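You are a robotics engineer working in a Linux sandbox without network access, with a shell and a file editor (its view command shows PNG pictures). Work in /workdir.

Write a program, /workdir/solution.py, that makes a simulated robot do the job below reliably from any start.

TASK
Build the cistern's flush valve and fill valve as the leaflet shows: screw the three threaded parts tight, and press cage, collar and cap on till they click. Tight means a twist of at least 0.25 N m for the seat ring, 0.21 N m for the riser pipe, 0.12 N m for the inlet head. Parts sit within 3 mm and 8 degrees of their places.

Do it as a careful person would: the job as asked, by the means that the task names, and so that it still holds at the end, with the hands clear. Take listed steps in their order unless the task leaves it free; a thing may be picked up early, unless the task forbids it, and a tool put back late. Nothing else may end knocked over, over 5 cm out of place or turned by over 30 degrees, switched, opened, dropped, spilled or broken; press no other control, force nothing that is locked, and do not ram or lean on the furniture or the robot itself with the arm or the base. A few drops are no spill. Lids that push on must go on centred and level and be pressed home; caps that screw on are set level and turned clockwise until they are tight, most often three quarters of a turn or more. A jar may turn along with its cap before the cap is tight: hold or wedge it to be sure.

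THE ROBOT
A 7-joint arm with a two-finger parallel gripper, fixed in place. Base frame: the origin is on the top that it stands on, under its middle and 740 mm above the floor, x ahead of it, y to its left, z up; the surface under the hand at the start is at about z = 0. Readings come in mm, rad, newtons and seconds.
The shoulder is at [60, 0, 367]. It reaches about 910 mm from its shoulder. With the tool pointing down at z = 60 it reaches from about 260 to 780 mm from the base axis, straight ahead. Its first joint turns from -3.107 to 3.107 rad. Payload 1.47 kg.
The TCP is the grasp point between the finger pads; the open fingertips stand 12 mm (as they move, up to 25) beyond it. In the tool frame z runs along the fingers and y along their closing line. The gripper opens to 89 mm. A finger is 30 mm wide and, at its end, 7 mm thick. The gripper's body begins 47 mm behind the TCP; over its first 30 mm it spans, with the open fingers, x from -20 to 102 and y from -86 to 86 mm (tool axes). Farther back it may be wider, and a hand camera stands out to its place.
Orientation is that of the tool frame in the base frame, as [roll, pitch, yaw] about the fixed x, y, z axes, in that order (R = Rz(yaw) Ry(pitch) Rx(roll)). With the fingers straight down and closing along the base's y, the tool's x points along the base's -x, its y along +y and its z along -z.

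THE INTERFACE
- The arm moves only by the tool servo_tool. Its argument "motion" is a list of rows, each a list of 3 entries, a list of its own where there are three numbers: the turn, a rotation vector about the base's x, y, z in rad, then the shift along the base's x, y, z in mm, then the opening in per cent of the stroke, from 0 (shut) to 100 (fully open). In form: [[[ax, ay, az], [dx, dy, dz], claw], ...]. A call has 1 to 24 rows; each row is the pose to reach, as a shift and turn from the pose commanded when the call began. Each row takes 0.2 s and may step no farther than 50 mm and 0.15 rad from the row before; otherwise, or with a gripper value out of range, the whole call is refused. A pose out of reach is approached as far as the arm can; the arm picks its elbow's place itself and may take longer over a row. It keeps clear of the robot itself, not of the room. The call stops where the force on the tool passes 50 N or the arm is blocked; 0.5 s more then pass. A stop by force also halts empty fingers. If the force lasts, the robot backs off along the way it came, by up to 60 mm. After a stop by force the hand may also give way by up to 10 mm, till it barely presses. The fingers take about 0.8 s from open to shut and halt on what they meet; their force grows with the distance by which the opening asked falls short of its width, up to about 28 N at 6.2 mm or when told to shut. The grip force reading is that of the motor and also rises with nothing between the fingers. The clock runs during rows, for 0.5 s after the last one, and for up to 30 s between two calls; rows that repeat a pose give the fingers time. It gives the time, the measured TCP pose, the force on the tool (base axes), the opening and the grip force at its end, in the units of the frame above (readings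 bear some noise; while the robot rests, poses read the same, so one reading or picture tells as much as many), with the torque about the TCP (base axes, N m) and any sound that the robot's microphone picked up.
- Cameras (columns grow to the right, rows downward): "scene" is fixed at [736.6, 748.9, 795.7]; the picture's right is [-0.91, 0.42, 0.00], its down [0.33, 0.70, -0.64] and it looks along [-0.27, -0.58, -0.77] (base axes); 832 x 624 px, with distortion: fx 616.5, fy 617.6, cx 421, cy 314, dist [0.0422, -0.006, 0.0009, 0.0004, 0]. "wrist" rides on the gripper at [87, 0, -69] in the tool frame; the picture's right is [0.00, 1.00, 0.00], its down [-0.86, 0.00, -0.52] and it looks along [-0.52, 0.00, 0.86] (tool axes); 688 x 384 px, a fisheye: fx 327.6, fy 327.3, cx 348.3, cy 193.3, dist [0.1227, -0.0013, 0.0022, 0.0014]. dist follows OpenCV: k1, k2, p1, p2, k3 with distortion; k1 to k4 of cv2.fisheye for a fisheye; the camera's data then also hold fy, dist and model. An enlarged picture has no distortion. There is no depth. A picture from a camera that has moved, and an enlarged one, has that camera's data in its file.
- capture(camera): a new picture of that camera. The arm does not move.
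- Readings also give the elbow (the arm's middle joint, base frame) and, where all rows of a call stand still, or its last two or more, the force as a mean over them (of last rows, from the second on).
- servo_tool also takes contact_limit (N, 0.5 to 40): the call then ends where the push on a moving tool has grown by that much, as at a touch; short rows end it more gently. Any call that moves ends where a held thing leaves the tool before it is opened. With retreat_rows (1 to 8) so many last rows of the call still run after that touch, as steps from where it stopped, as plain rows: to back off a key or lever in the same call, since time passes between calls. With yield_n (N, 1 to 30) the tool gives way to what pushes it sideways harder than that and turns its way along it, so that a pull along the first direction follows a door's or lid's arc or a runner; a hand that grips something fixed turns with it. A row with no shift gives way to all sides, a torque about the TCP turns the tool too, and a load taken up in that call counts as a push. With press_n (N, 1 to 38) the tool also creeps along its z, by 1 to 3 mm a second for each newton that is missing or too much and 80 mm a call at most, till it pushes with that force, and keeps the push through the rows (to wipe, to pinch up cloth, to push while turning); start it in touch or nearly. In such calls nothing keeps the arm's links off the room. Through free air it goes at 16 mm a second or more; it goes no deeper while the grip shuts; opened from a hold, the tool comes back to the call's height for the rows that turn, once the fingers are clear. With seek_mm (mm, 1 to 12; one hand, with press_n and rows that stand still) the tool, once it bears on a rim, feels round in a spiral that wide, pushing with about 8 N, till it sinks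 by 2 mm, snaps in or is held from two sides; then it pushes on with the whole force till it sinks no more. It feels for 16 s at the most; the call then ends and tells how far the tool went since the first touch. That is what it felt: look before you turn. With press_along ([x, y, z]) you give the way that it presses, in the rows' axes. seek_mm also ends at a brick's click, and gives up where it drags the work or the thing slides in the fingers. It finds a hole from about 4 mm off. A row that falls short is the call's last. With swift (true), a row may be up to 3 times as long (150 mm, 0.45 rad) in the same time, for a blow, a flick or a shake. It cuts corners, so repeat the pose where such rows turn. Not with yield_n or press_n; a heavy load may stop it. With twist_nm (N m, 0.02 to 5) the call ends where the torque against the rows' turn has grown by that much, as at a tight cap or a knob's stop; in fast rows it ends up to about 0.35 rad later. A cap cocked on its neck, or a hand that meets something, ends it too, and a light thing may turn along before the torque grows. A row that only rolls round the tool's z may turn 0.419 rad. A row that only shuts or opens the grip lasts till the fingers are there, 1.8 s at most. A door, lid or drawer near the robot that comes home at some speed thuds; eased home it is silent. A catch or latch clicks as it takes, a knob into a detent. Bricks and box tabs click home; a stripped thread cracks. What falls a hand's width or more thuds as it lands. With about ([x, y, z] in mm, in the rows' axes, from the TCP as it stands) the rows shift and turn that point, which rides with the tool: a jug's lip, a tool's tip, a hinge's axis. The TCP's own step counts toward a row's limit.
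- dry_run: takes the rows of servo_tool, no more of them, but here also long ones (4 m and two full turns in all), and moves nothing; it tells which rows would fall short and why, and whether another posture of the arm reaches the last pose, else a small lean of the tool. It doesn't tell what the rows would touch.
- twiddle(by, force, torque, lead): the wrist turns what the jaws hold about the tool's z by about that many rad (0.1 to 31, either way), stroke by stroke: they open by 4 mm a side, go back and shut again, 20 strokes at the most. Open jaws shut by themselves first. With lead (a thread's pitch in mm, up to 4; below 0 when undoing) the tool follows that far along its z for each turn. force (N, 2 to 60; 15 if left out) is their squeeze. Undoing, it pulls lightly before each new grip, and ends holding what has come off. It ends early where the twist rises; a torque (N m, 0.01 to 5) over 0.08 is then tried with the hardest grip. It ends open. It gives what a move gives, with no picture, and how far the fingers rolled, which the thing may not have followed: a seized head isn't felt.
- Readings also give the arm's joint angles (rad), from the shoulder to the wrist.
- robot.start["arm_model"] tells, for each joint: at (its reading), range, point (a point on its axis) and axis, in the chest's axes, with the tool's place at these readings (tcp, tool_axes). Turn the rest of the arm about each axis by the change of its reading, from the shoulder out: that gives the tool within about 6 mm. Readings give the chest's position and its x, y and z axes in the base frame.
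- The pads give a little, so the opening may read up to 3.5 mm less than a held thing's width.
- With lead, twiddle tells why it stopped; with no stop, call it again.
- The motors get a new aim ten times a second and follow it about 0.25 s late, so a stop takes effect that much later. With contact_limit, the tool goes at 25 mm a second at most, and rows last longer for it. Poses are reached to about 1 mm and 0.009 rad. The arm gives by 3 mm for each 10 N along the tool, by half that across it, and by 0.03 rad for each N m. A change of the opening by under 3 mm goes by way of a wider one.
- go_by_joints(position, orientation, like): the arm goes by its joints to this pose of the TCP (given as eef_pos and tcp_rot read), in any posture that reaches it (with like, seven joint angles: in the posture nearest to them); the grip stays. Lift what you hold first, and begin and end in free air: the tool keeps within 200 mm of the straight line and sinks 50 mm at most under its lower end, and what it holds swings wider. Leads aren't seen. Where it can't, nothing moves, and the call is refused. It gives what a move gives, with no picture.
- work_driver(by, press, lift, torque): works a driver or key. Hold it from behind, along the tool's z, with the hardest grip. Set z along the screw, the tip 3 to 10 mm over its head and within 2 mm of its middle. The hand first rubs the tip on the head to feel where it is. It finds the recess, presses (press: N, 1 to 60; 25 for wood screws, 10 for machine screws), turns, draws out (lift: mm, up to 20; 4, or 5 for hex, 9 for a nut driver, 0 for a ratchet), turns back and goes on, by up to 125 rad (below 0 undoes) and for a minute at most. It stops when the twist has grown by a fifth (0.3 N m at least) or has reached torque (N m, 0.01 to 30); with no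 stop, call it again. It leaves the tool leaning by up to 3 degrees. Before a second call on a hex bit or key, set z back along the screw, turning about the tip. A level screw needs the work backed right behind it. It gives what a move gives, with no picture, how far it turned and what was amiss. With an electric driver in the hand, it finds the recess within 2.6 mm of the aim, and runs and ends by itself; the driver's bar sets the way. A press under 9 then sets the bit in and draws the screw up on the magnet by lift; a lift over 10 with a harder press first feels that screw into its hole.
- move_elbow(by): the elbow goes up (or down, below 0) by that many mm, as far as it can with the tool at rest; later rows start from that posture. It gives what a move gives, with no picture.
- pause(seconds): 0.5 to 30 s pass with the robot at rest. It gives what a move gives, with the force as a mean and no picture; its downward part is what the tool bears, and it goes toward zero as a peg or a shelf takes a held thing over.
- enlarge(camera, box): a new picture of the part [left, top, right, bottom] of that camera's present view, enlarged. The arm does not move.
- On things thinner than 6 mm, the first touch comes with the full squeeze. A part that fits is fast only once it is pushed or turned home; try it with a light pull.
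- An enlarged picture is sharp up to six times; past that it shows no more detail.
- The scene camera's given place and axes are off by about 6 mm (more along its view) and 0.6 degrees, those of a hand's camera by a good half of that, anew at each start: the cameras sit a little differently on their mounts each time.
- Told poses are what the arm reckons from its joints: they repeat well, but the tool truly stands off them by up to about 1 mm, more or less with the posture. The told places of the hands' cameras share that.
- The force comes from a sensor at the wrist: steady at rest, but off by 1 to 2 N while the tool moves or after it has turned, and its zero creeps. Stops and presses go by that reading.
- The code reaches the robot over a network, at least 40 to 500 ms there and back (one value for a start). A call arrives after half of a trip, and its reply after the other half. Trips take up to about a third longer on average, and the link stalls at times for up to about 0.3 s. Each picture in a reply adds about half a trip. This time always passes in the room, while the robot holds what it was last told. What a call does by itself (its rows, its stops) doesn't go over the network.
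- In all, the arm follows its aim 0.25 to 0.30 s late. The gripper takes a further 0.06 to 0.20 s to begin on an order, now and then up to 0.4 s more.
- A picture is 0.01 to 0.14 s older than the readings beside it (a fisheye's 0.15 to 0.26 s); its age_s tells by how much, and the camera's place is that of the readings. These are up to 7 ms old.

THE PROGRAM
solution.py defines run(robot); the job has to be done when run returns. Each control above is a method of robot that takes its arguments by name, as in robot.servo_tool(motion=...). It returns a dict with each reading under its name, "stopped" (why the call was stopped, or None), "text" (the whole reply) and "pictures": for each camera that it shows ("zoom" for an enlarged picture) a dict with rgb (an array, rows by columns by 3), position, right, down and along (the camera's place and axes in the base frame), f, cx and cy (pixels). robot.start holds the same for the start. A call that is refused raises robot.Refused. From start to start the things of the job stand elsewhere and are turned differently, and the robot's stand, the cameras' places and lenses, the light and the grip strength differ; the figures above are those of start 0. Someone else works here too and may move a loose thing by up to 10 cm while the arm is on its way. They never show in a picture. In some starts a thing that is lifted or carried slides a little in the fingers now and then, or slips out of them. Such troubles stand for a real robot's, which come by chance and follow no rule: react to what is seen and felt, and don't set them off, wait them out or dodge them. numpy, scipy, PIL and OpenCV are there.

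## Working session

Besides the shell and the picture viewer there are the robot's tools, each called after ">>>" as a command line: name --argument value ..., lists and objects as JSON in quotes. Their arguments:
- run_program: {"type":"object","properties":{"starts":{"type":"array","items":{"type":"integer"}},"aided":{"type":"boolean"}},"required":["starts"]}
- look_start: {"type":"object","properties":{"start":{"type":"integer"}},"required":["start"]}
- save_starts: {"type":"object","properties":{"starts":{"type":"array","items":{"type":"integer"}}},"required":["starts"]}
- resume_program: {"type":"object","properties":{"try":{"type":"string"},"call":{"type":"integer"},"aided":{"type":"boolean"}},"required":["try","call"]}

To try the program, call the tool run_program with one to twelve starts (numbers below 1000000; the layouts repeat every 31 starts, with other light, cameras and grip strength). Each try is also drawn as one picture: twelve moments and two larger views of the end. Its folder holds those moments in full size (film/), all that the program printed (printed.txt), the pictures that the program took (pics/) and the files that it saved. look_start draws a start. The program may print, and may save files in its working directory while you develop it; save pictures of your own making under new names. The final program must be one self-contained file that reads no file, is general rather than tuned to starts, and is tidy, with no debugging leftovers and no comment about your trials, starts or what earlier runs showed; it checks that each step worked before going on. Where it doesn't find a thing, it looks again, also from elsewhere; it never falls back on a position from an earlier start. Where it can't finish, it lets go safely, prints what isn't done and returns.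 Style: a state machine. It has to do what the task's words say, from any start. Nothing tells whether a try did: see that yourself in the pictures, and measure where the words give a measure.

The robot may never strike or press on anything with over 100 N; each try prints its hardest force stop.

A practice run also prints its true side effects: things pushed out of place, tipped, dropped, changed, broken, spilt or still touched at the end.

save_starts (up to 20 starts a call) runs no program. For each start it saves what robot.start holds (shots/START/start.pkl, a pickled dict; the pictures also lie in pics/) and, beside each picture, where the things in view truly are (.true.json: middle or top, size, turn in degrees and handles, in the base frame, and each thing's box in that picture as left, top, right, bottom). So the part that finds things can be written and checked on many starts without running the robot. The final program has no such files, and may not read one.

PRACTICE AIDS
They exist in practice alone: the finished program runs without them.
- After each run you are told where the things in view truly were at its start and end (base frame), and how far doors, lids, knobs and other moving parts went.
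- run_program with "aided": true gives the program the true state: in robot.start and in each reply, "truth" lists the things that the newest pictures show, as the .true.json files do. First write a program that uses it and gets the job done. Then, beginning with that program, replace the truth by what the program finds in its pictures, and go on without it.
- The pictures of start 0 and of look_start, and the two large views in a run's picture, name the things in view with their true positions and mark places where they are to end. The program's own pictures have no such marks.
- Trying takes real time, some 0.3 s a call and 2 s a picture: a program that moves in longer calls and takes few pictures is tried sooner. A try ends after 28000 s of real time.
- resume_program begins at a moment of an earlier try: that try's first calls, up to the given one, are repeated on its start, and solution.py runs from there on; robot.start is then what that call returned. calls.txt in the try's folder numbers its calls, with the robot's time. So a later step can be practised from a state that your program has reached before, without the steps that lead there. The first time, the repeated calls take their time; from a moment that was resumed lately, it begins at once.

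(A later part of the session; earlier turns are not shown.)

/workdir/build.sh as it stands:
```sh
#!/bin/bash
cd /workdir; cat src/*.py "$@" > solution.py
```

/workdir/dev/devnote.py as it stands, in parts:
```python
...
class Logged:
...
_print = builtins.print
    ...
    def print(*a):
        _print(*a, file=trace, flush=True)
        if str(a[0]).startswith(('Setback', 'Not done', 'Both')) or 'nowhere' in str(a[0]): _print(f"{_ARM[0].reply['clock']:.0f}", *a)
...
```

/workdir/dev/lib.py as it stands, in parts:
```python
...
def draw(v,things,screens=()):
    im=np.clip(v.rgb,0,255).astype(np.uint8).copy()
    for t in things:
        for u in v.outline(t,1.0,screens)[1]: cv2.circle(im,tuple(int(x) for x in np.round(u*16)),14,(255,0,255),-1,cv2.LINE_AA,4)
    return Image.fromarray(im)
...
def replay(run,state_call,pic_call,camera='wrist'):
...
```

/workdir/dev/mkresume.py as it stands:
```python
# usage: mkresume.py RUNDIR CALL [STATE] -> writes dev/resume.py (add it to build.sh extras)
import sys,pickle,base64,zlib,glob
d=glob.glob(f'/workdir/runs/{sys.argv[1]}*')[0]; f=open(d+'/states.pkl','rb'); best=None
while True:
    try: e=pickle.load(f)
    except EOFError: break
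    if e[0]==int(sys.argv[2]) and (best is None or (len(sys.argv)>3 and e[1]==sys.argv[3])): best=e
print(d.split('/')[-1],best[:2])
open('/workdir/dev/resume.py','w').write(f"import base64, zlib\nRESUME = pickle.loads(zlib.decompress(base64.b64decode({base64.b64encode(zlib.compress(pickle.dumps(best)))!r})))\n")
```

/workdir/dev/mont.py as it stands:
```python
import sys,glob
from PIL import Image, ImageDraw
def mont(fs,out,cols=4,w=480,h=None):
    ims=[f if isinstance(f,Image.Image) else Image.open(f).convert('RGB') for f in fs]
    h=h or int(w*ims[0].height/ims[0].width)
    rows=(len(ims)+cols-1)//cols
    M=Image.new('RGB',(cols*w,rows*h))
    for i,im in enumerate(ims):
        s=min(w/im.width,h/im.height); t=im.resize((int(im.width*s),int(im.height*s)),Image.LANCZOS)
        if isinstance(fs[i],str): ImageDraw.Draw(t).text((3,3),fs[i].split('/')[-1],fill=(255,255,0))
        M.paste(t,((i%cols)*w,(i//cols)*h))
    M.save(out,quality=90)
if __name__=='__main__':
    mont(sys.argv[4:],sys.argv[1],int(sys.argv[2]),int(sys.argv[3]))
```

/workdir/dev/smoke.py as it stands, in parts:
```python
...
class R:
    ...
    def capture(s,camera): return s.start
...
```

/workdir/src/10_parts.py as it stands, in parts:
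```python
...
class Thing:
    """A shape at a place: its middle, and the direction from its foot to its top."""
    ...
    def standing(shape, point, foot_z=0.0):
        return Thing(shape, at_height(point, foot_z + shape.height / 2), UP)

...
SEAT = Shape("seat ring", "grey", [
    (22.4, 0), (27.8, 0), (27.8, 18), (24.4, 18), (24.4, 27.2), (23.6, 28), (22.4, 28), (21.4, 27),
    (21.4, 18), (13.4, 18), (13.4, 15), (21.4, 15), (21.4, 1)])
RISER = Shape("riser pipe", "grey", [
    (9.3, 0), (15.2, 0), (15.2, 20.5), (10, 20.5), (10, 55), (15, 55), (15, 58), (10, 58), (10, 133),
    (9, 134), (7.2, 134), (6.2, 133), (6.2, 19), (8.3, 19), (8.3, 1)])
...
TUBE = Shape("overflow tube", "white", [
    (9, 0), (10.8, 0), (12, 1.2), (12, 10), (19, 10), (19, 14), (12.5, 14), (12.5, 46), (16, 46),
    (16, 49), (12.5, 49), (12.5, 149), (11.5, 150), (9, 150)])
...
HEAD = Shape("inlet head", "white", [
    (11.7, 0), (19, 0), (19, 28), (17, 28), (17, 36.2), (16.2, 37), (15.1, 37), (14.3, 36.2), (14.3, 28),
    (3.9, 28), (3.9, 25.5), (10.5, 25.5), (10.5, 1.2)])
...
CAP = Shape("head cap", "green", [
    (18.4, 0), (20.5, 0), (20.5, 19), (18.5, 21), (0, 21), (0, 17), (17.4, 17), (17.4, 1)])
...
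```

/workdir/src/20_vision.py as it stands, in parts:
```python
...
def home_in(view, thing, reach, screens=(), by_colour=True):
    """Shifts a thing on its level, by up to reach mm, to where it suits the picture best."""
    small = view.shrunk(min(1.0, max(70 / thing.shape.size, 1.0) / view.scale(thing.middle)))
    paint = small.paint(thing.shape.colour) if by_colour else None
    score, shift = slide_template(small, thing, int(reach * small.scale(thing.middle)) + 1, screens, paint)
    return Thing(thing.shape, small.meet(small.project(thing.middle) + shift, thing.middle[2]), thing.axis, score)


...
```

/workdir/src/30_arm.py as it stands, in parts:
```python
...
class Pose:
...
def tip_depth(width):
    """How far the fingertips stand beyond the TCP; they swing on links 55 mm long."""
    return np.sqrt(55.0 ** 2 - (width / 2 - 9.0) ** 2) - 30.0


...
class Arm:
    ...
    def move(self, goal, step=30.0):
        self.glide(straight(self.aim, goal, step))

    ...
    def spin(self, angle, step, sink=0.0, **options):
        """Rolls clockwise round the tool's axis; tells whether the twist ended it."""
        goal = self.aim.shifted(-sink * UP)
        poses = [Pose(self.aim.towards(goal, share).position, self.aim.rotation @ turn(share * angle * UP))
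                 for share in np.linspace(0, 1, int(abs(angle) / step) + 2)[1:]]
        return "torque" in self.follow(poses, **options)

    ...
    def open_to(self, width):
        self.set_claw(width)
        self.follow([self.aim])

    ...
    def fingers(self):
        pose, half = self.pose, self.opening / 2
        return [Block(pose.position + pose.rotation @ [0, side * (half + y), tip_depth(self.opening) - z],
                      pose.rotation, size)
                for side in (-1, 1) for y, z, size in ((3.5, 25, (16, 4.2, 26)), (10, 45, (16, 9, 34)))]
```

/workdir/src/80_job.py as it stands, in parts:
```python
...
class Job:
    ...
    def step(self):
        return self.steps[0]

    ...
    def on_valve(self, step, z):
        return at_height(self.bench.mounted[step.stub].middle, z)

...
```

```bash
cd /workdir; for r in 026_start77 030_start77; do echo == $r; awk '/===== PICK seat ring seat/{f=1} /CHECK riser/{f=0} f' runs/$r/trace.txt | grep -E "grip |lowered|stroke|tighten" | cut -c1-200; done; for r in 026_start77 030_start77; do grep -n "twist_nm': 0.13" runs/$r/log.txt | head -8| cut -c1-230; done
```

```text
== 026_start77
 205.8 grip ([524.44 0.53 24.69 -0.26 0 0], 0.00, 0.00, False, 25.12, 71.60, -10.68) 
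 212.0 grip ([525.36 0.53 24.69 -0.26 0 0], 0.00, 0.00, False, 25.63, 71.60, -18.68) 
 215.1 grip ([525.29 0.53 24.69 -0.26 0 0], 0.00, 0.00, False, 25.35, 71.60, -18.68) 
 238.0 lowered [-0.14 0.03 7.03] 4.80 True (-0.20, -0.30, 0.30) {'snap': 0, 'pop': 0} 
 243.4 first stroke eef_pos: [484.3, 87.9, 68.2] | ft_force: [2.2, -2.4, -0.4] | wrist_torque: [0.0, 0.04, 0.02] | opening: 56.1 | grasp_force: 28.1 
 253.8 stroke 3.67 eef_pos: [484.2, 88.0, 66.7] | ft_force: [1.9, -0.5, 0.2] | wrist_torque: [-0.02, 0.02, 0.04] | opening: 56.1 | grasp_force: 27.4 
 262.3 stroke 3.67 eef_pos: [484.4, 87.9, 65.9] | ft_force: [3.3, -0.5, 0.1] | wrist_torque: [-0.05, 0.06, 0.04] | opening: 55.2 | grasp_force: 28.1 
 270.8 stroke 3.67 eef_pos: [484.3, 87.9, 64.3] | ft_force: [1.0, -0.9, 0.9] | wrist_torque: [-0.09, 0.16, 0.02] | opening: 56.1 | grasp_force: 27.9 
 279.7 stroke 3.67 eef_pos: [484.2, 87.3, 63.1] | ft_force: [2.5, -0.2, 0.2] | wrist_torque: [-0.06, 0.14, 0.04] | opening: 55.5 | grasp_force: 27.6 
 286.8 stroke 1.28 eef_pos: [483.6, 87.7, 62.5] | ft_force: [-0.8, 0.8, 0.3] | wrist_torque: [0.0, 0.03, -0.66] | opening: 56.1 | grasp_force: 28.1 | stopped in row 6: the torque grew by the amount as
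 291.2 tighten True eef_pos: [484.0, 88.1, 62.8] | ft_force: [-0.5, 0.9, 0.0] | wrist_torque: [-0.15, -0.21, -0.59] | opening: 56.1 | grasp_force: 27.9 | stopped in row 2: the torque grew by the amoun
 296.2 grip ([318.82 -0.7 136.99 0 0 0], 0.00, 0.00, False, 60.00, 36, -11.20) 
 303.6 grip ([317.93 -0.7 136.99 0 0 0], 0.00, 0.00, False, 60.00, 36, -19.20) 
 328.9 lowered [0.77 -0.21 13.35] 4.80 True (-0.10, 0.00, -0.50) {'snap': 0, 'pop': 0} 
 334.4 lowered [0.38 -0.26 6.15] 4.80 True (-0.30, -0.50, -0.10) {'snap': 0, 'pop': 0} 
 339.4 first stroke eef_pos: [402.9, 7.4, 166.2] | ft_force: [3.1, 1.4, -1.9] | wrist_torque: [0.02, 0.01, 0.02] | opening: 20.1 | grasp_force: 27.5 
 348.5 stroke 3.67 eef_pos: [403.1, 7.2, 165.1] | ft_force: [1.4, 2.6, 0.0] | wrist_torque: [0.02, -0.02, 0.0] | opening: 20.1 | grasp_force: 28.2 
 356.6 stroke 3.67 eef_pos: [403.0, 7.6, 163.6] | ft_force: [1.8, 2.8, 0.0] | wrist_torque: [0.0, 0.03, 0.02] | opening: 20.1 | grasp_force: 27.3 
 365.3 stroke 3.67 eef_pos: [403.1, 7.4, 162.2] | ft_force: [2.7, 4.8, 0.0] | wrist_torque: [0.0, 0.05, 0.03] | opening: 19.5 | grasp_force: 27.9 
 373.9 stroke 3.67 eef_pos: [403.1, 7.6, 161.9] | ft_force: [3.3, 4.4, 1.8] | wrist_torque: [0.04, 0.04, 0.03] | opening: 20.1 | grasp_force: 27.9 
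 381.1 stroke 1.24 eef_pos: [401.5, 6.1, 160.6] | ft_force: [-2.0, -0.9, 1.1] | wrist_torque: [-0.02, -0.03, 0.0] | opening: 20.1 | grasp_force: 27.7 | stopped in row 6: the torque grew by the amount 
 386.9 tighten True eef_pos: [402.8, 7.0, 160.3] | ft_force: [-0.8, 0.7, 0.1] | wrist_torque: [-0.03, -0.04, -0.09] | opening: 20.1 | grasp_force: 27.8 | stopped in row 5: the torque grew by the amoun
== 030_start77
 128.4 grip ([524.44 0.53 24.69 -0.26 0 0], 0.00, 0.00, False, 25.12, 71.60, -10.68) 
 136.9 grip ([525.38 0.53 24.69 -0.26 0 0], 0.00, 0.00, False, 25.61, 71.60, -18.68) 
 140.0 grip ([525.41 0.53 24.69 -0.26 0 0], 0.00, 0.00, False, 25.29, 71.60, -18.68) 
 163.9 lowered [0.3 0.45 7.68] 4.80 True (0.10, 0.30, 0.40) {'snap': 0, 'pop': 0} 
 169.8 first stroke eef_pos: [484.1, 88.1, 68.4] | ft_force: [1.8, -2.6, -0.1] | wrist_torque: [0.01, 0.06, 0.04] | opening: 56.1 | grasp_force: 28.1 
 179.6 stroke 3.67 eef_pos: [484.2, 88.3, 66.8] | ft_force: [-0.4, 0.5, -0.1] | wrist_torque: [-0.02, 0.01, -0.01] | opening: 56.1 | grasp_force: 27.9 
 188.6 stroke 3.67 eef_pos: [484.3, 88.1, 65.6] | ft_force: [0.1, 0.6, 0.2] | wrist_torque: [-0.01, 0.02, -0.03] | opening: 55.2 | grasp_force: 27.8 
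 197.3 stroke 3.67 eef_pos: [484.5, 88.3, 64.0] | ft_force: [1.6, 2.8, 0.0] | wrist_torque: [-0.03, 0.13, 0.03] | opening: 56.1 | grasp_force: 27.5 
 206.6 stroke 3.67 eef_pos: [484.3, 88.1, 63.9] | ft_force: [-0.8, 0.9, 3.1] | wrist_torque: [0.02, 0.07, 0.04] | opening: 56.1 | grasp_force: 27.9 
 213.4 stroke 0.80 eef_pos: [484.3, 88.2, 63.0] | ft_force: [-0.1, 0.4, 0.3] | wrist_torque: [-0.05, 0.04, -0.16] | opening: 55.2 | grasp_force: 27.7 | stopped in row 4: the torque grew by the amount 
 219.3 tighten True eef_pos: [484.3, 88.1, 63.1] | ft_force: [-0.2, 0.3, 0.1] | wrist_torque: [-0.01, -0.01, -0.19] | opening: 55.2 | grasp_force: 27.6 | stopped in row 3: the torque grew by the amoun
 252.0 grip ([319.11 -0.71 136.99 0 0 0], 0.00, 0.00, False, 60.00, 36, -11.20) 
 259.1 grip ([318.13 -0.7 136.99 0 0 0], 0.00, 0.00, False, 60.00, 36, -19.20) 
 284.0 lowered [0.26 0.4 5.89] 4.80 True (0.00, -0.10, 0.50) {'snap': 0, 'pop': 0} 
 289.0 first stroke eef_pos: [403.0, 7.3, 165.7] | ft_force: [2.5, 4.8, -0.9] | wrist_torque: [0.01, 0.08, 0.03] | opening: 20.1 | grasp_force: 28.0 
 298.4 stroke 3.67 eef_pos: [403.1, 7.5, 164.7] | ft_force: [2.7, 4.5, 0.0] | wrist_torque: [0.04, 0.06, 0.03] | opening: 20.1 | grasp_force: 28.2 
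 307.1 stroke 3.67 eef_pos: [403.2, 7.7, 163.8] | ft_force: [2.4, 4.9, 0.1] | wrist_torque: [0.06, -0.01, 0.02] | opening: 20.1 | grasp_force: 27.8 
 315.5 stroke 3.67 eef_pos: [403.0, 7.5, 162.4] | ft_force: [2.8, 4.6, 0.0] | wrist_torque: [0.02, 0.05, 0.03] | opening: 19.5 | grasp_force: 27.7 
 323.9 stroke 3.67 eef_pos: [403.2, 7.6, 161.3] | ft_force: [2.5, 4.3, 0.0] | wrist_torque: [0.06, 0.05, 0.04] | opening: 20.1 | grasp_force: 28.4 
 330.6 stroke 0.82 eef_pos: [401.7, 5.3, 161.1] | ft_force: [-0.7, -2.1, 0.9] | wrist_torque: [0.02, 0.11, -0.23] | opening: 19.5 | grasp_force: 27.4 | stopped in row 5: the torque grew by the amount 
 336.2 tighten True eef_pos: [403.1, 7.6, 161.1] | ft_force: [0.6, 0.4, 0.2] | wrist_torque: [0.01, 0.01, -0.16] | opening: 19.5 | grasp_force: 27.4 | stopped in row 3: the torque grew by the amount a
176:176 servo_tool {'twist_nm': 0.13, 'rows': 22, 'last': '([0 -0 -3.08], [-1.1 0.48 -0.98], 0.00)'} -> clock: 243.4 | eef_pos: [484.3, 87.9, 68.2] | tcp_rot: [3.138, -0.009, -1.567] | ft_force: [2.2, -2.4, -0.4] | wrist_torque: [
181:181 servo_tool {'twist_nm': 0.13, 'rows': 13, 'last': '([0 0 2.62], [0 0 -1.17], 0.00)'} -> clock: 253.8 | eef_pos: [484.2, 88.0, 66.7] | tcp_rot: [3.138, -0.002, -1.628] | ft_force: [1.9, -0.5, 0.2] | wrist_torque: [-0.02, 0.
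185:185 servo_tool {'twist_nm': 0.13, 'rows': 13, 'last': '([0 0 2.62], [0 0 -1.17], 0.00)'} -> clock: 262.3 | eef_pos: [484.4, 87.9, 65.9] | tcp_rot: [3.14, -0.002, -1.629] | ft_force: [3.3, -0.5, 0.1] | wrist_torque: [-0.05, 0.0
189:189 servo_tool {'twist_nm': 0.13, 'rows': 13, 'last': '([0 0 2.62], [0 0 -1.17], 0.00)'} -> clock: 270.8 | eef_pos: [484.3, 87.9, 64.3] | tcp_rot: [3.136, -0.002, -1.628] | ft_force: [1.0, -0.9, 0.9] | wrist_torque: [-0.09, 0.
193:193 servo_tool {'twist_nm': 0.13, 'rows': 13, 'last': '([0 0 2.62], [0 0 -1.17], 0.00)'} -> clock: 279.7 | eef_pos: [484.2, 87.3, 63.1] | tcp_rot: [3.138, -0.004, -1.628] | ft_force: [2.5, -0.2, 0.2] | wrist_torque: [-0.06, 0.
197:197 servo_tool {'twist_nm': 0.13, 'rows': 13, 'last': '([0 0 2.62], [0.000 0.000 -0.353], 0.00)'} -> clock: 286.8 | eef_pos: [483.6, 87.7, 62.5] | tcp_rot: [3.14, -0.003, 0.754] | ft_force: [-0.8, 0.8, 0.3] | wrist_torque: [0.
229:229 servo_tool {'twist_nm': 0.13, 'rows': 22, 'last': '([-0 0 -3.08], [-0.510 0.617 -0.980], 0.00)'} -> clock: 339.4 | eef_pos: [402.9, 7.4, 166.2] | tcp_rot: [3.138, 0.003, -1.759] | ft_force: [3.1, 1.4, -1.9] | wrist_torque:
234:234 servo_tool {'twist_nm': 0.13, 'rows': 13, 'last': '([0 -0 2.62], [0 0 -1.17], 0.00)'} -> clock: 348.5 | eef_pos: [403.1, 7.2, 165.1] | tcp_rot: [3.138, 0.005, -1.817] | ft_force: [1.4, 2.6, 0.0] | wrist_torque: [0.02, -0.0
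26:124 servo_tool {'twist_nm': 0.13, 'rows': 22, 'last': '([0 0 -3.08], [-0.42 1.02 -0.98], 0.00)'} -> clock: 169.8 | eef_pos: [484.1, 88.1, 68.4] | tcp_rot: [-3.14, -0.01, -1.569] | ft_force: [1.8, -2.6, -0.1] | wrist_torque: [0.
31:129 servo_tool {'twist_nm': 0.13, 'rows': 13, 'last': '([-0 -0 2.62], [0 0 -1.17], 0.00)'} -> clock: 179.6 | eef_pos: [484.2, 88.3, 66.8] | tcp_rot: [3.138, -0.004, -1.632] | ft_force: [-0.4, 0.5, -0.1] | wrist_torque: [-0.02, 
35:133 servo_tool {'twist_nm': 0.13, 'rows': 13, 'last': '([-0 -0 2.62], [0 0 -1.17], 0.00)'} -> clock: 188.6 | eef_pos: [484.3, 88.1, 65.6] | tcp_rot: [3.138, 0.0, -1.627] | ft_force: [0.1, 0.6, 0.2] | wrist_torque: [-0.01, 0.02,
39:137 servo_tool {'twist_nm': 0.13, 'rows': 13, 'last': '([-0 -0 2.62], [0 0 -1.17], 0.00)'} -> clock: 197.3 | eef_pos: [484.5, 88.3, 64.0] | tcp_rot: [3.136, 0.0, -1.634] | ft_force: [1.6, 2.8, 0.0] | wrist_torque: [-0.03, 0.13,
43:141 servo_tool {'twist_nm': 0.13, 'rows': 13, 'last': '([-0 -0 2.62], [0 0 -1.17], 0.00)'} -> clock: 206.6 | eef_pos: [484.3, 88.1, 63.9] | tcp_rot: [3.14, -0.003, -1.632] | ft_force: [-0.8, 0.9, 3.1] | wrist_torque: [0.02, 0.0
47:145 servo_tool {'twist_nm': 0.13, 'rows': 13, 'last': '([-0 -0 2.62], [0.000 0.000 -0.353], 0.00)'} -> clock: 213.4 | eef_pos: [484.3, 88.2, 63.0] | tcp_rot: [3.142, 0.003, 1.234] | ft_force: [-0.1, 0.4, 0.3] | wrist_torque: [-
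134:232 servo_tool {'twist_nm': 0.13, 'rows': 22, 'last': '([0 0 -3.08], [-0.627 -0.255 -0.980], 0.00)'} -> clock: 289.0 | eef_pos: [403.0, 7.3, 165.7] | tcp_rot: [3.138, 0.0, -1.75] | ft_force: [2.5, 4.8, -0.9] | wrist_torque: [0
139:237 servo_tool {'twist_nm': 0.13, 'rows': 13, 'last': '([0 -0 2.62], [0 0 -1.17], 0.00)'} -> clock: 298.4 | eef_pos: [403.1, 7.5, 164.7] | tcp_rot: [3.138, 0.002, -1.819] | ft_force: [2.7, 4.5, 0.0] | wrist_torque: [0.04, 0.06
```

```bash
cd /workdir
cat > dev/hyaw4.py <<'E'
def hook(job):
    arm = job.arm
    def yaws(names=None):
        r = job.robot.capture(camera='scene')
        t = r['truth']; t = t['things'] if isinstance(t, dict) else t
        names = names or (('riser pipe', 'inlet head') if job.step.part is HEAD else (job.step.part.name,))
        return '/'.join('%.0f' % x['yaw'] for x in t if x['name'] in names) + str(r.get('heard') or '')
    def snug():
        out = []
        for k in range(36):
            arm.spin(0.04, 0.05)
            out.append('%s:%.2f%s' % (yaws() if k % 3 == 0 else '', arm.reply['wrist_torque'][2], arm.reply.get('heard') or ''))
        _print(job.step.part.name, ' '.join(out))
        if job.step.part is SEAT:
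            arm.open_to(66)
            arm.move(Pose(job.on_valve(job.step, 31.5 + tip_depth(57)), arm.aim.rotation), 4)
            arm.open_to(0)
            out = []
            for k in range(8):
                arm.spin(0.04, 0.05)
                out.append('%s:%.2f' % (yaws(('outlet gasket', 'seat ring')), arm.reply['wrist_torque'][2]))
            _print('gasket', arm.opening, ' '.join(out))
    job.snug_up = snug
    job.steps = [s for s in job.steps if s.part in (SEAT, RISER, HEAD)]
    job.awkward_part = lambda: None
E
python3 dev/mkresume.py 026_start77 175 SCREW; ./build.sh dev/devnote.py dev/resume.py dev/hyaw4.py; python3 dev/smoke.py
```

```text
026_start77 (175, 'SCREW')
unused globals: ['RESUME', 'os', 'run']
unused methods: []
smoke OK, reached servo_tool
```

>>> resume_program --try "026_start77" --call 175 --aided true

```text
start 77: the program ran to its end; ended at 579 s after 297 calls; force stops 0; side effects: none; picture: runs/031_start77/film.png
truly, at the start (base frame, mm): outlet gasket middle [497.0, -76.0, 4.0], turned -147.0 degrees; flush seal middle [626.0, 284.0, 4.0], turned 27.0 degrees; overflow tube middle [289.0, 93.0, 75.0], turned -65.0 degrees; flush float middle [681.0, 94.0, 13.0], turned 69.0 degrees; inlet washer middle [174.0, -47.0, 4.0], turned -170.0 degrees; fill float middle [307.0, -73.0, 22.0], turned 40.0 degrees; inlet filter middle [311.0, -3.0, 15.0], turned 53.0 degrees; diaphragm middle [418.0, -201.0, 8.0], turned -107.0 degrees; seat ring middle [514.0, 265.0, 14.0], turned -40.0 degrees; guide cage middle [593.0, 170.0, 47.0], turned 144.0 degrees; overflow collar middle [797.0, 252.0, 14.0], turned -72.0 degrees; riser pipe middle [304.0, -205.0, 81.0], turned -135.0 degrees; inlet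 head middle [182.0, -216.0, 19.0], turned -128.0 degrees; head cap middle [120.0, -386.0, 11.0], turned -115.0 degrees; peg block middle [304.0, -205.0, 20.0], turned -135.0 degrees; leaflet middle [729.0, -164.0, 133.0], turned -134.0 degrees
truly, at the end (base frame, mm): outlet gasket middle [485.0, 88.0, 34.0], turned -125.0 degrees; flush seal middle [626.0, 284.0, 4.0], turned 27.0 degrees; overflow tube middle [289.0, 93.0, 75.0], turned -65.0 degrees; flush float middle [681.0, 94.0, 13.0], turned 69.0 degrees; inlet washer middle [404.0, 7.0, 34.0], turned 177.0 degrees; fill float middle [307.0, -73.0, 22.0], turned 40.0 degrees; inlet filter middle [311.0, -3.0, 15.0], turned 53.0 degrees; diaphragm middle [418.0, -201.0, 8.0], turned -107.0 degrees; seat ring middle [484.0, 88.0, 52.0], turned 15.0 degrees; guide cage middle [593.0, 170.0, 47.0], turned 144.0 degrees; overflow collar middle [560.0, 361.0, 14.0], turned -55.0 degrees; riser pipe middle [403.0, 7.0, 105.0], turned -42.0 degrees; inlet head middle [403.0, 7.0, 176.0], turned 1.0 degrees; head cap middle [120.0, -386.0, 11.0], turned -115.0 degrees; peg block middle [304.0, -205.0, 20.0], turned -135.0 degrees
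seat ring 17:0.74 :0.98 :0.69 16:0.80 :0.68 :0.65 16:0.58 :0.03 :0.36 16:0.30 :0.50 :0.69 16:0.90 :0.84 :0.73 16:0.69 :0.53 :0.49 16:0.51 :0.35 :0.28 15:0.67 :0.97 :0.83 15:0.64 :0.63 :0.52 15:0.50 :0.54 :0.51 15:0.52 :0.35 :0.68 15:0.72 :0.67 :0.60
gasket 56.1 -125/15:0.73 -125/15:0.68 -125/15:0.67 -125/15:0.61 -125/15:0.56 -125/15:0.50 -125/15:0.46 -125/15:0.67
riser pipe -29:0.26 :0.25 :0.25 -30:0.22 :0.24 :0.23 -30:0.19 :0.23 :0.24 -31:0.24 :0.34 :0.28 -31:0.22 :0.19 :0.19 -32:0.21 :0.21 :0.16 -32:0.16 :0.21 :0.21 -32:0.35 :0.31 :0.30 -33:0.25 :0.20 :0.19 -33:0.16 :0.20 :0.21 -33:0.23 :0.32 :0.27 -34:0.28 :0.28 :0.24
inlet head -34/16:0.18 :0.19 :0.20 -35/9:0.20 :0.51 :0.59 -37/6:0.69 :0.58 :0.54 -39/5:0.52 :0.52 :0.46 -39/4:0.43 :0.40 :0.35 -40/4:0.27 :0.29 :0.23 -40/4:0.15 :0.29 :0.56 -40/3:0.58 :0.66 :0.53 -41/3:0.52 :0.43 :0.43 -41/2:0.42 :0.42 :0.40 -42/2:0.38 :0.34 :0.29 -42/2:0.26 :0.52 :0.60
579 Both valves are built.
```

```bash
cd /workdir
grep -n "" runs/026_start84/trace.txt | awk -F: '$1>=60 && $1<=175' | grep -vE "refresh (flush|fill|guide|diaph|inlet|seat|outlet|overflow c)" | cut -c1-210 | head -90
```

```text
60: 114.6 refresh riser pipe (0.44, [-1.86 -5.89 -0]) 
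61: 114.6 refresh overflow tube (0.46, [1.99 1.67 0]) 
62: 114.6 refresh head cap (0.66, [4.18 -10.18 0]) 
63: 114.6 grip ([252.22 -1.67 37.07 0.1 -0.06 0.65], -0.65, -0.43, True, 31.44, 57.00, 31.20) 
64: 119.2 refresh riser pipe (0.41, [-11.22 -14.36 0]) 
65: 119.2 refresh overflow tube (0.15, [-12.48 -12.57 0]) 
66: 119.2 refresh head cap (0.46, [2.3 -17.6 0]) 
67: 119.2 askew 0.33 [37.58 -243.38 22.51] [-0.506 -0.823 0.258] 0.00 
68: 119.2 identify wrist head cap 0.54 ((flush float, 0.19), (head cap, 0.28)) [37.85 -249.5 22.86] [0.021 0.687 0.726]  <n030>
69:Setback: the head cap is not where it was.
70: 119.2 ===== RECOVER outlet gasket head cap call 81 real 305 cpu 44
71: 129.7 ===== DECIDE outlet gasket head cap call 83 real 313 cpu 44
72: 129.7 ===== SEARCH outlet gasket head cap call 83 real 313 cpu 44
73: 134.1 identify wrist head cap 0.93 ((flush float, 0.24), (head cap, 0.86)) [34.73 -219.37 10.5] [0.000 0.000 1.000]  <n031>
74: 134.1 ===== DECIDE outlet gasket head cap call 88 real 323 cpu 44
75: 134.1 ===== PICK outlet gasket outlet gasket call 88 real 324 cpu 45
76: 134.1 grip ([750.52 0.62 26.36 0 0 -0.35], 0.35, -10.30, False, 20.45, 73, 39.30) 
80: 146.6 grip ([750.49 0.62 26.36 0 0 -0.35], 0.35, -10.30, False, 19.58, 73, 31.30) 
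84: 150.3 identify wrist outlet gasket 0.88 ((outlet gasket, 0.88)) [666.62 436.43 4] [0.000 0.000 1.000]  <n032>
85: 150.3 grip ([750.1 0.62 26.36 0 -0 -0.35], 0.35, -10.30, False, 20.29, 73, 31.30) 
86: 156.3 gripped 0.00 57 20.00 (-1.00, 0.60, 2.90) [-0.59 0.94 1.64] 
87:Setback: the fingers did not shut on the outlet gasket.
88: 159.8 ===== RECOVER outlet gasket outlet gasket call 105 real 354 cpu 46
89: 163.8 ===== DECIDE outlet gasket outlet gasket call 107 real 358 cpu 46
90: 163.8 ===== PICK outlet gasket seat ring call 107 real 359 cpu 47
91: 163.8 grip ([757.14 0.49 27.08 0 -0 -0.35], 0.35, -7.03, False, 23.45, 71.60, 39.30) 
95: 167.7 identify wrist outlet gasket 0.86 ((outlet gasket, 0.91)) [725.27 427.83 4] [0.000 0.000 1.000]  <n033>
96: 167.7 grip ([757.15 0.5 27.08 0 -0 -0.35], 0.35, -7.03, False, 4.07, 71.60, 51.09) 
100: 172.5 identify wrist seat ring 0.56 ((seat ring, 0.79)) [723.95 357.75 14] [0.000 0.000 1.000]  <n034>
101: 172.5 grip ([756.91 0.49 27.08 0 0 -0.35], 0.35, -7.03, False, 4.35, 71.60, 50.25) 
102: 179.7 gripped 54.80 55.60 24.80 (-0.20, 0.10, 0.00) [-0.038 0.061 -0.376] 
103: 181.3 ===== DECIDE outlet gasket seat ring call 123 real 385 cpu 49
104: 181.3 ===== SET_DOWN outlet gasket seat ring call 123 real 385 cpu 49
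105: 182.5 in hand [-7.28 -0.74 11.26] [0.338 -0.007 -0.941] moved [-0.399 -0.740 0.254] 0.44  <n035>
106: 193.0 in hand [-5.59 -0.84 9.88] [0.340 -0.001 -0.941] moved [1.7 -0.1 -1.38] 0.81  <n036>
107: 197.7 set down [480.6 421.07 15.41] [-0.005 0.008 1.000] 1.14 (0.10, -0.10, 0.90) 
108: 201.0 ===== DECIDE outlet gasket seat ring call 133 real 532 cpu 62
109: 201.0 ===== PICK outlet gasket fill float call 133 real 533 cpu 63
110: 201.0 grip ([113.23 -0.13 42.81 0 -0 0.35], -0.35, 9.43, True, 19.57, 67, 39.30) 
111: 213.8 refresh riser pipe (0.51, [12.48 18.64 0]) 
116: 213.8 grip ([113.21 -0.12 42.81 0 0 0.35], -0.35, 9.43, True, 19.91, 67, 31.30) 
117: 217.6 refresh riser pipe None 
121: 217.6 identify wrist inlet head 0.21 ((inlet head, 0.54)) [254.8 118.96 18.5] [0.000 0.000 1.000]  <n037>
123: 217.6 identify wrist fill float 0.84 ((overflow collar, 0.08), (fill float, 0.93)) [175.66 -14.65 22] [0.000 0.000 1.000]  <n038>
124: 217.6 grip ([114.14 -0.13 42.81 0 -0 0.35], -0.35, 9.43, True, 20.41, 67, 31.30) 
125: 225.9 gripped 51.60 51 25.20 (0.00, -0.10, -0.20) [-0.435 0.146 0.092] 
126: 227.4 ===== DECIDE outlet gasket fill float call 149 real 566 cpu 65
127: 227.4 ===== SET_DOWN outlet gasket fill float call 149 real 566 cpu 65
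128: 228.7 in hand [8.73 -0.86 18.22] [-0.342 -0.003 -0.940] moved [-1.17 -0.86 -0.41] 0.91  <n039>
129: 235.2 in hand [9.07 -1 18.34] [-0.342 -0.003 -0.940] moved [0.340 -0.147 0.126] 0.91  <n040>
130: 239.9 set down [380.98 240.38 22.57] [-0.006 0.002 1.000] 0.42 (0.20, -0.10, 0.40) 
131: 243.0 ===== DECIDE outlet gasket fill float call 159 real 589 cpu 65
132: 243.0 ===== PICK outlet gasket outlet gasket call 159 real 590 cpu 66
133: 243.0 grip ([791.29 0.57 27.06 0 0 -0.5], 0.50, -11.28, False, 46.97, 73, 44.72) 
136: 249.3 identify wrist outlet gasket 0.91 ((outlet gasket, 0.93)) [725.01 428.18 4] [0.000 0.000 1.000]  <n041>
137: 249.3 grip ([791.19 0.57 27.06 0 -0 -0.5], 0.50, -11.28, False, 46.80, 73, 36.67) 
138: 255.5 gripped 56.80 57 24.50 (0.00, 0.20, 0.20) [-0.028 -0.019 0.135] 
139: 257.0 ===== DECIDE outlet gasket outlet gasket call 170 real 606 cpu 66
140: 257.0 ===== SET_DOWN outlet gasket outlet gasket call 170 real 606 cpu 66
141: 258.2 in hand [-10.91 -1.44 19.7] [0.487 0.002 -0.873] moved [0.37 -1.44 -0.57] 0.77  <n042>
142: 266.5 in hand [-10.51 -1.25 20] [0.483 0.002 -0.875] moved [0.405 0.185 0.294] 0.74  <n043>
143: 274.1 set down [420.96 339.91 4.41] [-0.002 -0.001 1.000] 0.36 (-0.30, 0.10, 0.40) 
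144: 277.2 ===== DECIDE outlet gasket outlet gasket call 180 real 642 cpu 72
145: 277.2 ===== PICK outlet gasket outlet gasket call 180 real 642 cpu 72
146: 277.2 grip ([495.81 0.76 22.73 0 0 0], 0.00, 0.00, False, 49.73, 73, -11.20) 
150: 281.4 identify wrist guide cage 0.27 ((guide cage, 0.63)) [580.66 299.95 46.5] [0.000 0.000 1.000]  <n044>
154: 281.4 grip ([495 0.76 22.73 0 0 0], 0.00, 0.00, False, 49.73, 73, -19.20) 
161: 286.2 identify wrist outlet gasket 0.00 ((outlet gasket, 0.89)) [420.67 339.52 4] [0.000 0.000 1.000]  <n045>
162: 286.2 grip ([495.33 0.76 22.73 0 0 0], 0.00, 0.00, False, 49.73, 73, -19.20) 
163: 292.5 gripped 56.80 57 24.20 (-0.20, -0.10, -0.10) [0.532 -0.216 0.173] 
164: 294.1 ===== DECIDE outlet gasket outlet gasket call 196 real 667 cpu 74
165: 294.1 ===== MOUNT outlet gasket outlet gasket call 196 real 667 cpu 74
166: 298.9 in hand [-0.66 -0.96 17.98] [-0.003 0.003 -1.000] moved [-0.460 -0.965 -0.915] 0.65  <n046>
167: 298.9 guide [0.088 0.274 0.212] [0.003 0.002 1.000] 0.80  <n047>
168: 310.4 lowered [0.134 0.036 0.715] 0.00 True (0.20, 0.00, 0.30) {'snap': 0, 'pop': 0} 
169: 313.1 ===== CHECK outlet gasket outlet gasket call 206 real 697 cpu 77
170: 314.3 mounted [0.398 0.159 -0.026] [0.001 0.001 1.000] 0.87 0.69  <n048>
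171:The outlet gasket is in place.
172: 314.3 ===== DECIDE inlet washer outlet gasket call 208 real 700 cpu 77
173: 314.3 ===== PICK inlet washer inlet washer call 208 real 701 cpu 77
174: 314.3 grip ([393.29 -0.25 25.97 0.26 0 0], 0.00, 0.00, False, 28.40, 46, -10.68) 
```

```bash
cd /workdir; sed -n 52,59p runs/026_start84/trace.txt | cut -c1-200; awk '$1>=66 && $1<=82' runs/026_start84/log.txt | sed 's/joint angles[^|]*|//; s/elbow[^|]*|//; s/wrist_torque[^|]*|//' | cut -c1-330
```

```text
  81.8 ===== DECIDE outlet gasket guide cage call 59 real 198 cpu 28
  81.8 ===== SET_DOWN outlet gasket guide cage call 59 real 198 cpu 28
  83.0 in hand [-15.41 -0.84 52.2] [0.193 -0.000 -0.981] moved [0.387 -0.837 -0.439] 0.77  <n028>
  90.8 in hand [-15.1 -0.94 52.41] [0.192 0.000 -0.981] moved [0.304 -0.099 0.214] 0.75  <n029>
  98.9 set down [580.88 300.7 46.94] [-0.004 -0.001 1.000] 0.31 (0.00, -0.20, 0.40) 
 101.8 ===== DECIDE outlet gasket guide cage call 69 real 253 cpu 36
 101.8 ===== PICK outlet gasket head cap call 69 real 256 cpu 36
 101.8 grip ([242.57 -1.69 37.07 0.12 -0.08 0.65], -0.65, -0.43, True, 33.67, 57.00, 39.25) 
66 servo_tool {'rows': 2, 'last': '([-0.001 0.001 0.000], [0 -0.03 -15.03], 0.00)'} -> clock: 95.8 | eef_pos: [585.0, 302.0, 121.3] | tcp_rot: [3.14, -0.198, 0.522] | ft_force: [0.0, 0.1, -0.3] |  opening: 56.0 | grasp_force: 25.1 |   joints allow a turn about the tool's z of: [3.665, -3.665]
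67 servo_tool {'contact_limit': 3, 'rows': 11, 'last': '([-0.000 0.001 0.000], [-0.03 -0.03 -20.87], 0.00)'} -> clock: 98.9 | eef_pos: [585.2, 302.2, 101.3] | tcp_rot: [3.14, -0.198, 0.522] | ft_force: [0.0, -0.2, 0.4] |  opening: 56.0 | grasp_force: 24.9 |   joints allow a turn about the tool's z of: [3.665, -3.665] | stopped i
68 servo_tool {'rows': 1, 'last': '([0.000 0.000 0.000], [0.000 0.000 0.000], 81.08)'} -> clock: 100.3 | eef_pos: [585.2, 302.3, 101.2] | tcp_rot: [3.14, -0.198, 0.522] | ft_force: [-0.2, -0.2, -0.1] | mean force: [0.0, -0.13, 0.0] |  opening: 71.9 | grasp_force: 0.0 |   joints allow a turn about the tool's z of: [3.665, -3.665]
69 servo_tool {'rows': 4, 'last': '([0.000 0.000 0.000], [0 0 37.74], 81.08)'} -> clock: 101.8 | eef_pos: [585.1, 302.0, 139.5] | tcp_rot: [3.14, -0.198, 0.523] | ft_force: [0.1, 0.1, -0.2] |  opening: 71.9 | grasp_force: 0.1 |   joints allow a turn about the tool's z of: [3.665, -3.665]
70 dry_run {'rows': 23, 'last': '([0.51 0.87 -1.95], [-554.59 -542.61 -102], 81.08)'} -> every row is in reach
71 dry_run {'rows': 21, 'last': '([0.51 0.87 -1.95], [-555.06 -657.34 48.92], 64.19)'} -> every row is in reach
72 servo_tool {'rows': 24, 'last': '([0.03 0.52 -1.19], [-182.96 -612.13 148.92], 64.19)'} -> clock: 109.0 | eef_pos: [402.4, -310.1, 287.7] | tcp_rot: [3.13, 0.293, -0.687] | ft_force: [1.3, 0.4, -0.8] |  opening: 57.1 | grasp_force: 0.1 |   joints allow a turn about the tool's z of: [3.142, -2.967]
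73 servo_tool {'rows': 18, 'last': '([0.340 0.141 -0.881], [-372.1 -45.21 -100], 64.19)'} -> clock: 113.4 | eef_pos: [29.3, -355.4, 187.7] | tcp_rot: [-3.136, 0.651, -1.569] | ft_force: [1.2, 1.0, -1.1] |  opening: 57.1 | grasp_force: 0.2 |   joints allow a turn about the tool's z of: [4.189, -2.967]
74 pause {'seconds': 0.5} -> clock: 114.6 | eef_pos: [29.4, -355.4, 188.0] | tcp_rot: [-3.136, 0.649, -1.569] | ft_force: [1.4, 1.1, -1.0] | mean force: [1.23, 1.02, -1.17] |  opening: 57.1 | grasp_force: 0.0 |  elbow: [102.0, -155.0, 618.1]
75 capture {'camera': 'wrist'} -> 
76 dry_run {'rows': 8, 'last': '([-0.000 0.000 -0.000], [4.64 104.55 -150.92], 64.19)'} -> every row is in reach
77 dry_run {'rows': 7, 'last': '([-0.000 -0.000 -0.000], [4.47 61.9 -94.81], 64.19)'} -> every row is in reach
78 servo_tool {'rows': 7, 'last': '([-0.000 -0.000 -0.000], [4.47 61.9 -94.81], 64.19)'} -> clock: 118.0 | eef_pos: [34.4, -293.8, 92.8] | tcp_rot: [-3.141, 0.651, -1.572] | ft_force: [1.1, 1.0, -1.2] |  opening: 57.1 | grasp_force: 0.0 |   joints allow a turn about the tool's z of: [3.84, -3.142]
79 pause {'seconds': 0.5} -> clock: 119.2 | eef_pos: [34.4, -293.7, 93.1] | tcp_rot: [-3.141, 0.649, -1.572] | ft_force: [1.1, 1.1, -1.2] | mean force: [1.2, 1.06, -1.09] |  opening: 57.1 | grasp_force: 0.0 |  elbow: [113.8, -170.1, 605.0]
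80 capture {'camera': 'wrist'} -> 
81 enlarge {'camera': 'wrist', 'box': [266, 86, 415, 239]} -> 
82 pause {'seconds': 1.5} -> clock: 127.9 | eef_pos: [34.4, -293.7, 93.1] | tcp_rot: [-3.141, 0.649, -1.572] | ft_force: [1.3, 1.2, -1.1] | mean force: [1.18, 1.07, -1.07] |  opening: 57.1 | grasp_force: 0.1 |  elbow: [113.8, -170.1, 605.0]
```

```bash
cd /workdir; cat > /tmp/a.py <<'E'
exec(open('/workdir/dev/lib.py').read())
ims=[]
for pic in (75,80):
    J,v=replay('026_start84',69,pic)
    cap=J.bench.loose[CAP]; print(cap.middle,cap.axis,cap.quality, v.eye)
    true=Thing.standing(CAP,np.array([34.9,-219.4,0]))
    for t in (cap,true,J.bench.loose[RISER],J.bench.loose[TUBE]):
        s=home_in(v,t,12,J.arm.fingers()); print(t.shape.name,t.middle,s.middle-t.middle,s.quality)
    draw(v,[true,J.bench.loose[RISER]]).save(f'/tmp/p{pic}.png')
E
python3 /tmp/a.py; python3 dev/mont.py v/m.jpg 2 688 /tmp/p75.png /tmp/p80.png
```

```text
[  30.301 -228.589   21.802] [-0.003 -0.692  0.722] 0.5419354838709678 [  28.345 -466.166  191.569]
head cap [  30.301 -228.589   21.802] [  4.183 -10.179   0.   ] 0.6647236347198486
head cap [  34.9 -219.4   10.5] [-0.018 -0.001  0.   ] 0.8823117613792419
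riser pipe [ 204.027 -164.494   81.   ] [-1.864 -5.888 -0.   ] 0.43760377168655396
overflow tube [ 152.677 -290.745   75.   ] [1.988 1.674 0.   ] 0.4581046402454376
[  30.301 -228.589   21.802] [-0.003 -0.692  0.722] 0.5419354838709678 [  33.343 -404.466   96.27 ]
head cap [  30.301 -228.589   21.802] [  5.828 -26.41    0.   ] 0.4821707010269165
head cap [  34.9 -219.4   10.5] [0.641 1.489 0.   ] 0.8338367342948914
riser pipe [ 204.027 -164.494   81.   ] [ -7.845 -12.761   0.   ] 0.40907931327819824
overflow tube [ 152.677 -290.745   75.   ] [85.139 93.824  0.   ] 0.12655065953731537
```

View /workdir/v/m.jpg

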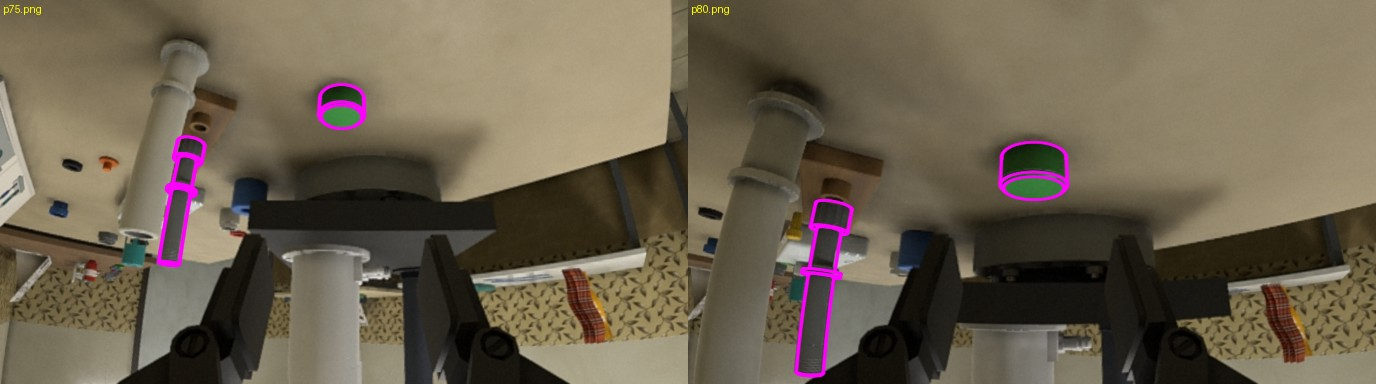

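```bash
cd /workdir; grep -n "head cap" runs/026_start84/trace.txt | head -4 | cut -c1-200; awk '$1>=98 && $1<=105' runs/026_start84/log.txt | sed 's/elbow[^|]*|//; s/wrist_torque[^|]*|//; s/joints allow[^|]*//' | cut -c1-420; grep -h "gripped" runs/026*/trace.txt | awk '{w=$4; if (w==57||w==30||w==40) print}' | cut -c8-100 | awk '{print $2,$3,$(NF-2),$(NF-1),$NF}' | tr '\n' ';' | cut -c1-2500
```

```text
30:  33.3 identify scene flush float 0.90 ((flush float, 0.76), (head cap, 0.47)) [508.91 157.72 13] [0.000 0.000 1.000]  <n017>
35:  33.3 identify scene head cap 0.22 ((flush float, 0.19), (head cap, 0.36)) [33.01 -219.69 10.5] [0.000 0.000 1.000]  <n022>
36:  33.3 identify scene head cap 0.48 ((flush float, 0.40), (head cap, 0.54)) [30.3 -228.59 21.8] [-0.003 -0.692 0.722]  <n023>
58: 101.8 ===== PICK outlet gasket head cap call 69 real 256 cpu 36
98 capture {'camera': 'wrist'} -> 
99 enlarge {'camera': 'wrist', 'box': [263, 161, 434, 328]} -> 
100 dry_run {'rows': 2, 'last': '([-0.000 0.000 -0.000], [-0.21 -0.39 -43.23], 82.21)'} -> every row is in reach
101 servo_tool {'rows': 4, 'last': '([-0.000 0.000 -0.000], [-0.21 -0.39 -31], 82.21)'} -> clock: 153.0 | eef_pos: [669.3, 437.9, 38.6] | tcp_rot: [-3.138, -0.351, 0.625] | ft_force: [-1.3, -1.3, 1.4] |  opening: 72.8 | grasp_force: 0.0 | joint angles: [0.468, 1.222, 0.237, 1.115, -0.391, 0.49, 0.201] |  
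102 servo_tool {'contact_limit': 4, 'rows': 4, 'last': '([-0.000 0.000 0.000], [0 0 -12.23], 82.21)'} -> clock: 154.5 | eef_pos: [668.8, 437.8, 25.4] | tcp_rot: [-3.138, -0.351, 0.625] | ft_force: [0.1, 0.0, -0.1] |  opening: 72.8 | grasp_force: 0.1 | joint angles: [0.473, 1.253, 0.232, 1.093, -0.391, 0.478, 0.201] |  
103 servo_tool {'rows': 1, 'last': '([0.000 0.000 0.000], [0.000 0.000 0.000], 0.00)'} -> clock: 156.3 | eef_pos: [668.3, 439.0, 28.0] | tcp_rot: [-3.14, -0.353, 0.625] | ft_force: [-1.0, 0.6, 2.9] | mean force: [-0.5, -0.16, 1.93] |  opening: 0.0 | grasp_force: 20.0 | joint angles: [0.475, 1.248, 0.23, 1.098, -0.393, 0.478, 0.204] |  
104 servo_tool {'rows': 1, 'last': '([0.000 0.000 0.000], [0.000 0.000 0.000], 82.21)'} -> clock: 158.1 | eef_pos: [668.7, 438.0, 26.4] | tcp_rot: [-3.141, -0.349, 0.626] | ft_force: [-0.2, -0.1, -0.1] | mean force: [-0.38, 0.04, 1.44] |  opening: 73.1 | grasp_force: 0.0 | joint angles: [0.475, 1.253, 0.23, 1.091, -0.391, 0.483, 0.201] |  
105 servo_tool {'rows': 5, 'last': '([-0.001 -0.000 -0.000], [0.02 0.04 43.4], 82.21)'} -> clock: 159.8 | eef_pos: [668.5, 438.4, 69.4] | tcp_rot: [-3.14, -0.349, 0.625] | ft_force: [-0.2, -0.5, -0.3] |  opening: 73.1 | grasp_force: 0.0 | joint angles: [0.463, 1.147, 0.244, 1.161, -0.382, 0.522, 0.201] |  
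39.90 40 [-0.450 -0.023 -0.544];56.40 57 [-0.003 0.238 -0.227];28.80 30 [0.389 0.368 -0.072];39.60 40 [-0.054 -0.377 0.311];40.80 40 [0.094 -0.045 -0.489];39.60 40 [-0.191 -0.229 -0.189];56.90 57 [0.281 -0.213 0.289];40.00 40 [-0.013 -0.292 -0.344];55.90 57 [0.224 0.108 0.273];29.50 30 [-0.158 0.195 0.628];41.20 40 [0.843 0.276 0.111];39.60 40 [0.553 -0.520 0.311];40.00 40 [0.424 0.291 -0.189];30.00 30 [0.098 0.335 0.010];56.10 57 [0.192 0.013 0.573];30.00 30 [0.166 -0.283 0.028];40.70 40 [0.112 -0.092 -0.289];40.30 40 [-0.070 -0.126 0.311];39.90 40 [0.064 0.102 0.011];38.80 40 [0.005 0.439 -0.017];29.10 30 [-0.139 0.170 0.087];56.40 57 [0.213 0.206 -0.027];29.10 30 [-0.096 0.152 0.128];39.70 40 [0.069 -0.238 -0.089];39.70 40 [0.210 0.050 -0.389];38.40 40 [-0.103 0.198 -0.289];29.60 30 [-0.664 -0.145 0.010];40.00 40 [0.175 -0.229 -0.244];57.00 57 [-0.317 -0.142 -0.527];29.20 30 [0.220 0.405 0.228];40.00 40 [-0.848 -0.238 -0.189];40.70 40 [-0.345 0.100 0.211];39.60 40 [-0.385 0.572 -0.289];40.90 40 [-0.362 -0.285 0.256];39.60 40 [0.046 0.336 -0.244];56.10 57 [0.152 -0.171 -0.127];29.00 30 [0.296 0.496 -0.072];40.90 40 [-0.065 0.092 -0.289];40.90 40 [-0.187 -0.088 -0.289];39.60 40 [0.376 0.059 0.211];41.30 40 [-0.367 0.352 -0.020];40.60 40 [0.145 0.319 0.256];0.00 57 [-0.59 0.94 1.64];56.80 57 [-0.028 -0.019 0.135];56.80 57 [0.532 -0.216 0.173];29.30 30 [-0.302 -0.263 -0.072];41.20 40 [0.261 -0.316 0.411];40.90 40 [-0.146 -0.250 -0.189];38.30 40 [0.464 0.044 0.011];38.70 40 [-0.153 -0.585 -0.117];56.40 57 [0.335 -0.018 0.273];30.00 30 [-0.003 0.025 0.228];39.90 40 [0.144 -0.138 0.211];40.80 40 [-0.099 -0.042 0.011];38.40 40 [0.340 -0.147 -0.089];38.80 40 [0.498 0.173 -0.152];56.40 57 [0.583 -0.031 0.073];28.90 30 [0.600 -0.019 -0.472];41.10 40 [0.136 0.125 -0.389];39.40 40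 [0.168 -0.024 0.511];38.80 40 [0.203 -0.449 0.111];40.80 40 [0.082 0.389 0.083];56.00 57 [-0.545 -0.236 0.573];29.60 30 [0.338 -0.584 0.228];40.00 40 [-0.032 -0.294 0.111];40.80 40 [-0.348 0.231 -0.389];39.60 40 [0.154 -0.413 0.211];
```

```bash
cd /workdir; cat > solution.py <<'E'
def run(robot):
    def show():
        t = robot.capture(camera='wrist')['truth']; t = t['things'] if isinstance(t, dict) else t
        print([x['centre'] for x in t if 'gasket' in x['name']])
    show()
    r = robot.servo_tool(motion=[[[0,0,0],[0,0,0],0]]); print(r['opening']); show()
    robot.servo_tool(motion=[[[0,0,0],[0,0,0],85]]); robot.servo_tool(motion=[[[0,0,0],[0,0,40],85]])
E
```

```text
(no output)
```

>>> resume_program --try "026_start84" --call 102 --aided true

```text
start 84: the program ran to its end; ended at 160 s after 5 calls; force stops 0; side effects: none; picture: runs/032_start84/film.png
truly, at the start (base frame, mm): outlet gasket middle [667.0, 435.0, 4.0], turned 128.0 degrees; flush seal middle [295.0, 288.0, 4.0], turned 95.0 degrees; overflow tube middle [155.0, -291.0, 75.0], turned 64.0 degrees; flush float middle [509.0, 157.0, 13.0], turned -145.0 degrees; inlet washer middle [442.0, -96.0, 4.0], turned 149.0 degrees; fill float middle [176.0, -15.0, 22.0], turned 151.0 degrees; inlet filter middle [297.0, -98.0, 15.0], turned -24.0 degrees; diaphragm middle [368.0, -102.0, 8.0], turned 115.0 degrees; seat ring middle [725.0, 357.0, 14.0], turned 28.0 degrees; guide cage middle [743.0, 241.0, 47.0], turned -175.0 degrees; overflow collar middle [648.0, 89.0, 14.0], turned -172.0 degrees; riser pipe middle [205.0, -167.0, 81.0], turned -126.0 degrees; inlet head middle [256.0, 118.0, 19.0], turned 74.0 degrees; head cap middle [35.0, -220.0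, 11.0], turned 155.0 degrees
truly, at the end (base frame, mm): outlet gasket middle [726.0, 428.0, 4.0], turned 128.0 degrees; flush seal middle [295.0, 288.0, 4.0], turned 95.0 degrees; inlet washer middle [442.0, -96.0, 4.0], turned 149.0 degrees; fill float middle [176.0, -15.0, 22.0], turned 151.0 degrees; seat ring middle [725.0, 357.0, 14.0], turned 28.0 degrees; guide cage middle [581.0, 299.0, 47.0], turned -164.0 degrees; overflow collar middle [648.0, 89.0, 14.0], turned -172.0 degrees; riser pipe middle [205.0, -167.0, 81.0], turned -126.0 degrees; inlet head middle [256.0, 118.0, 19.0], turned 74.0 degrees; head cap middle [35.0, -220.0, 11.0], turned 155.0 degrees
[[725.0, 427.0, 4.0]]
0.0
[[725.0, 428.0, 4.0]]
```

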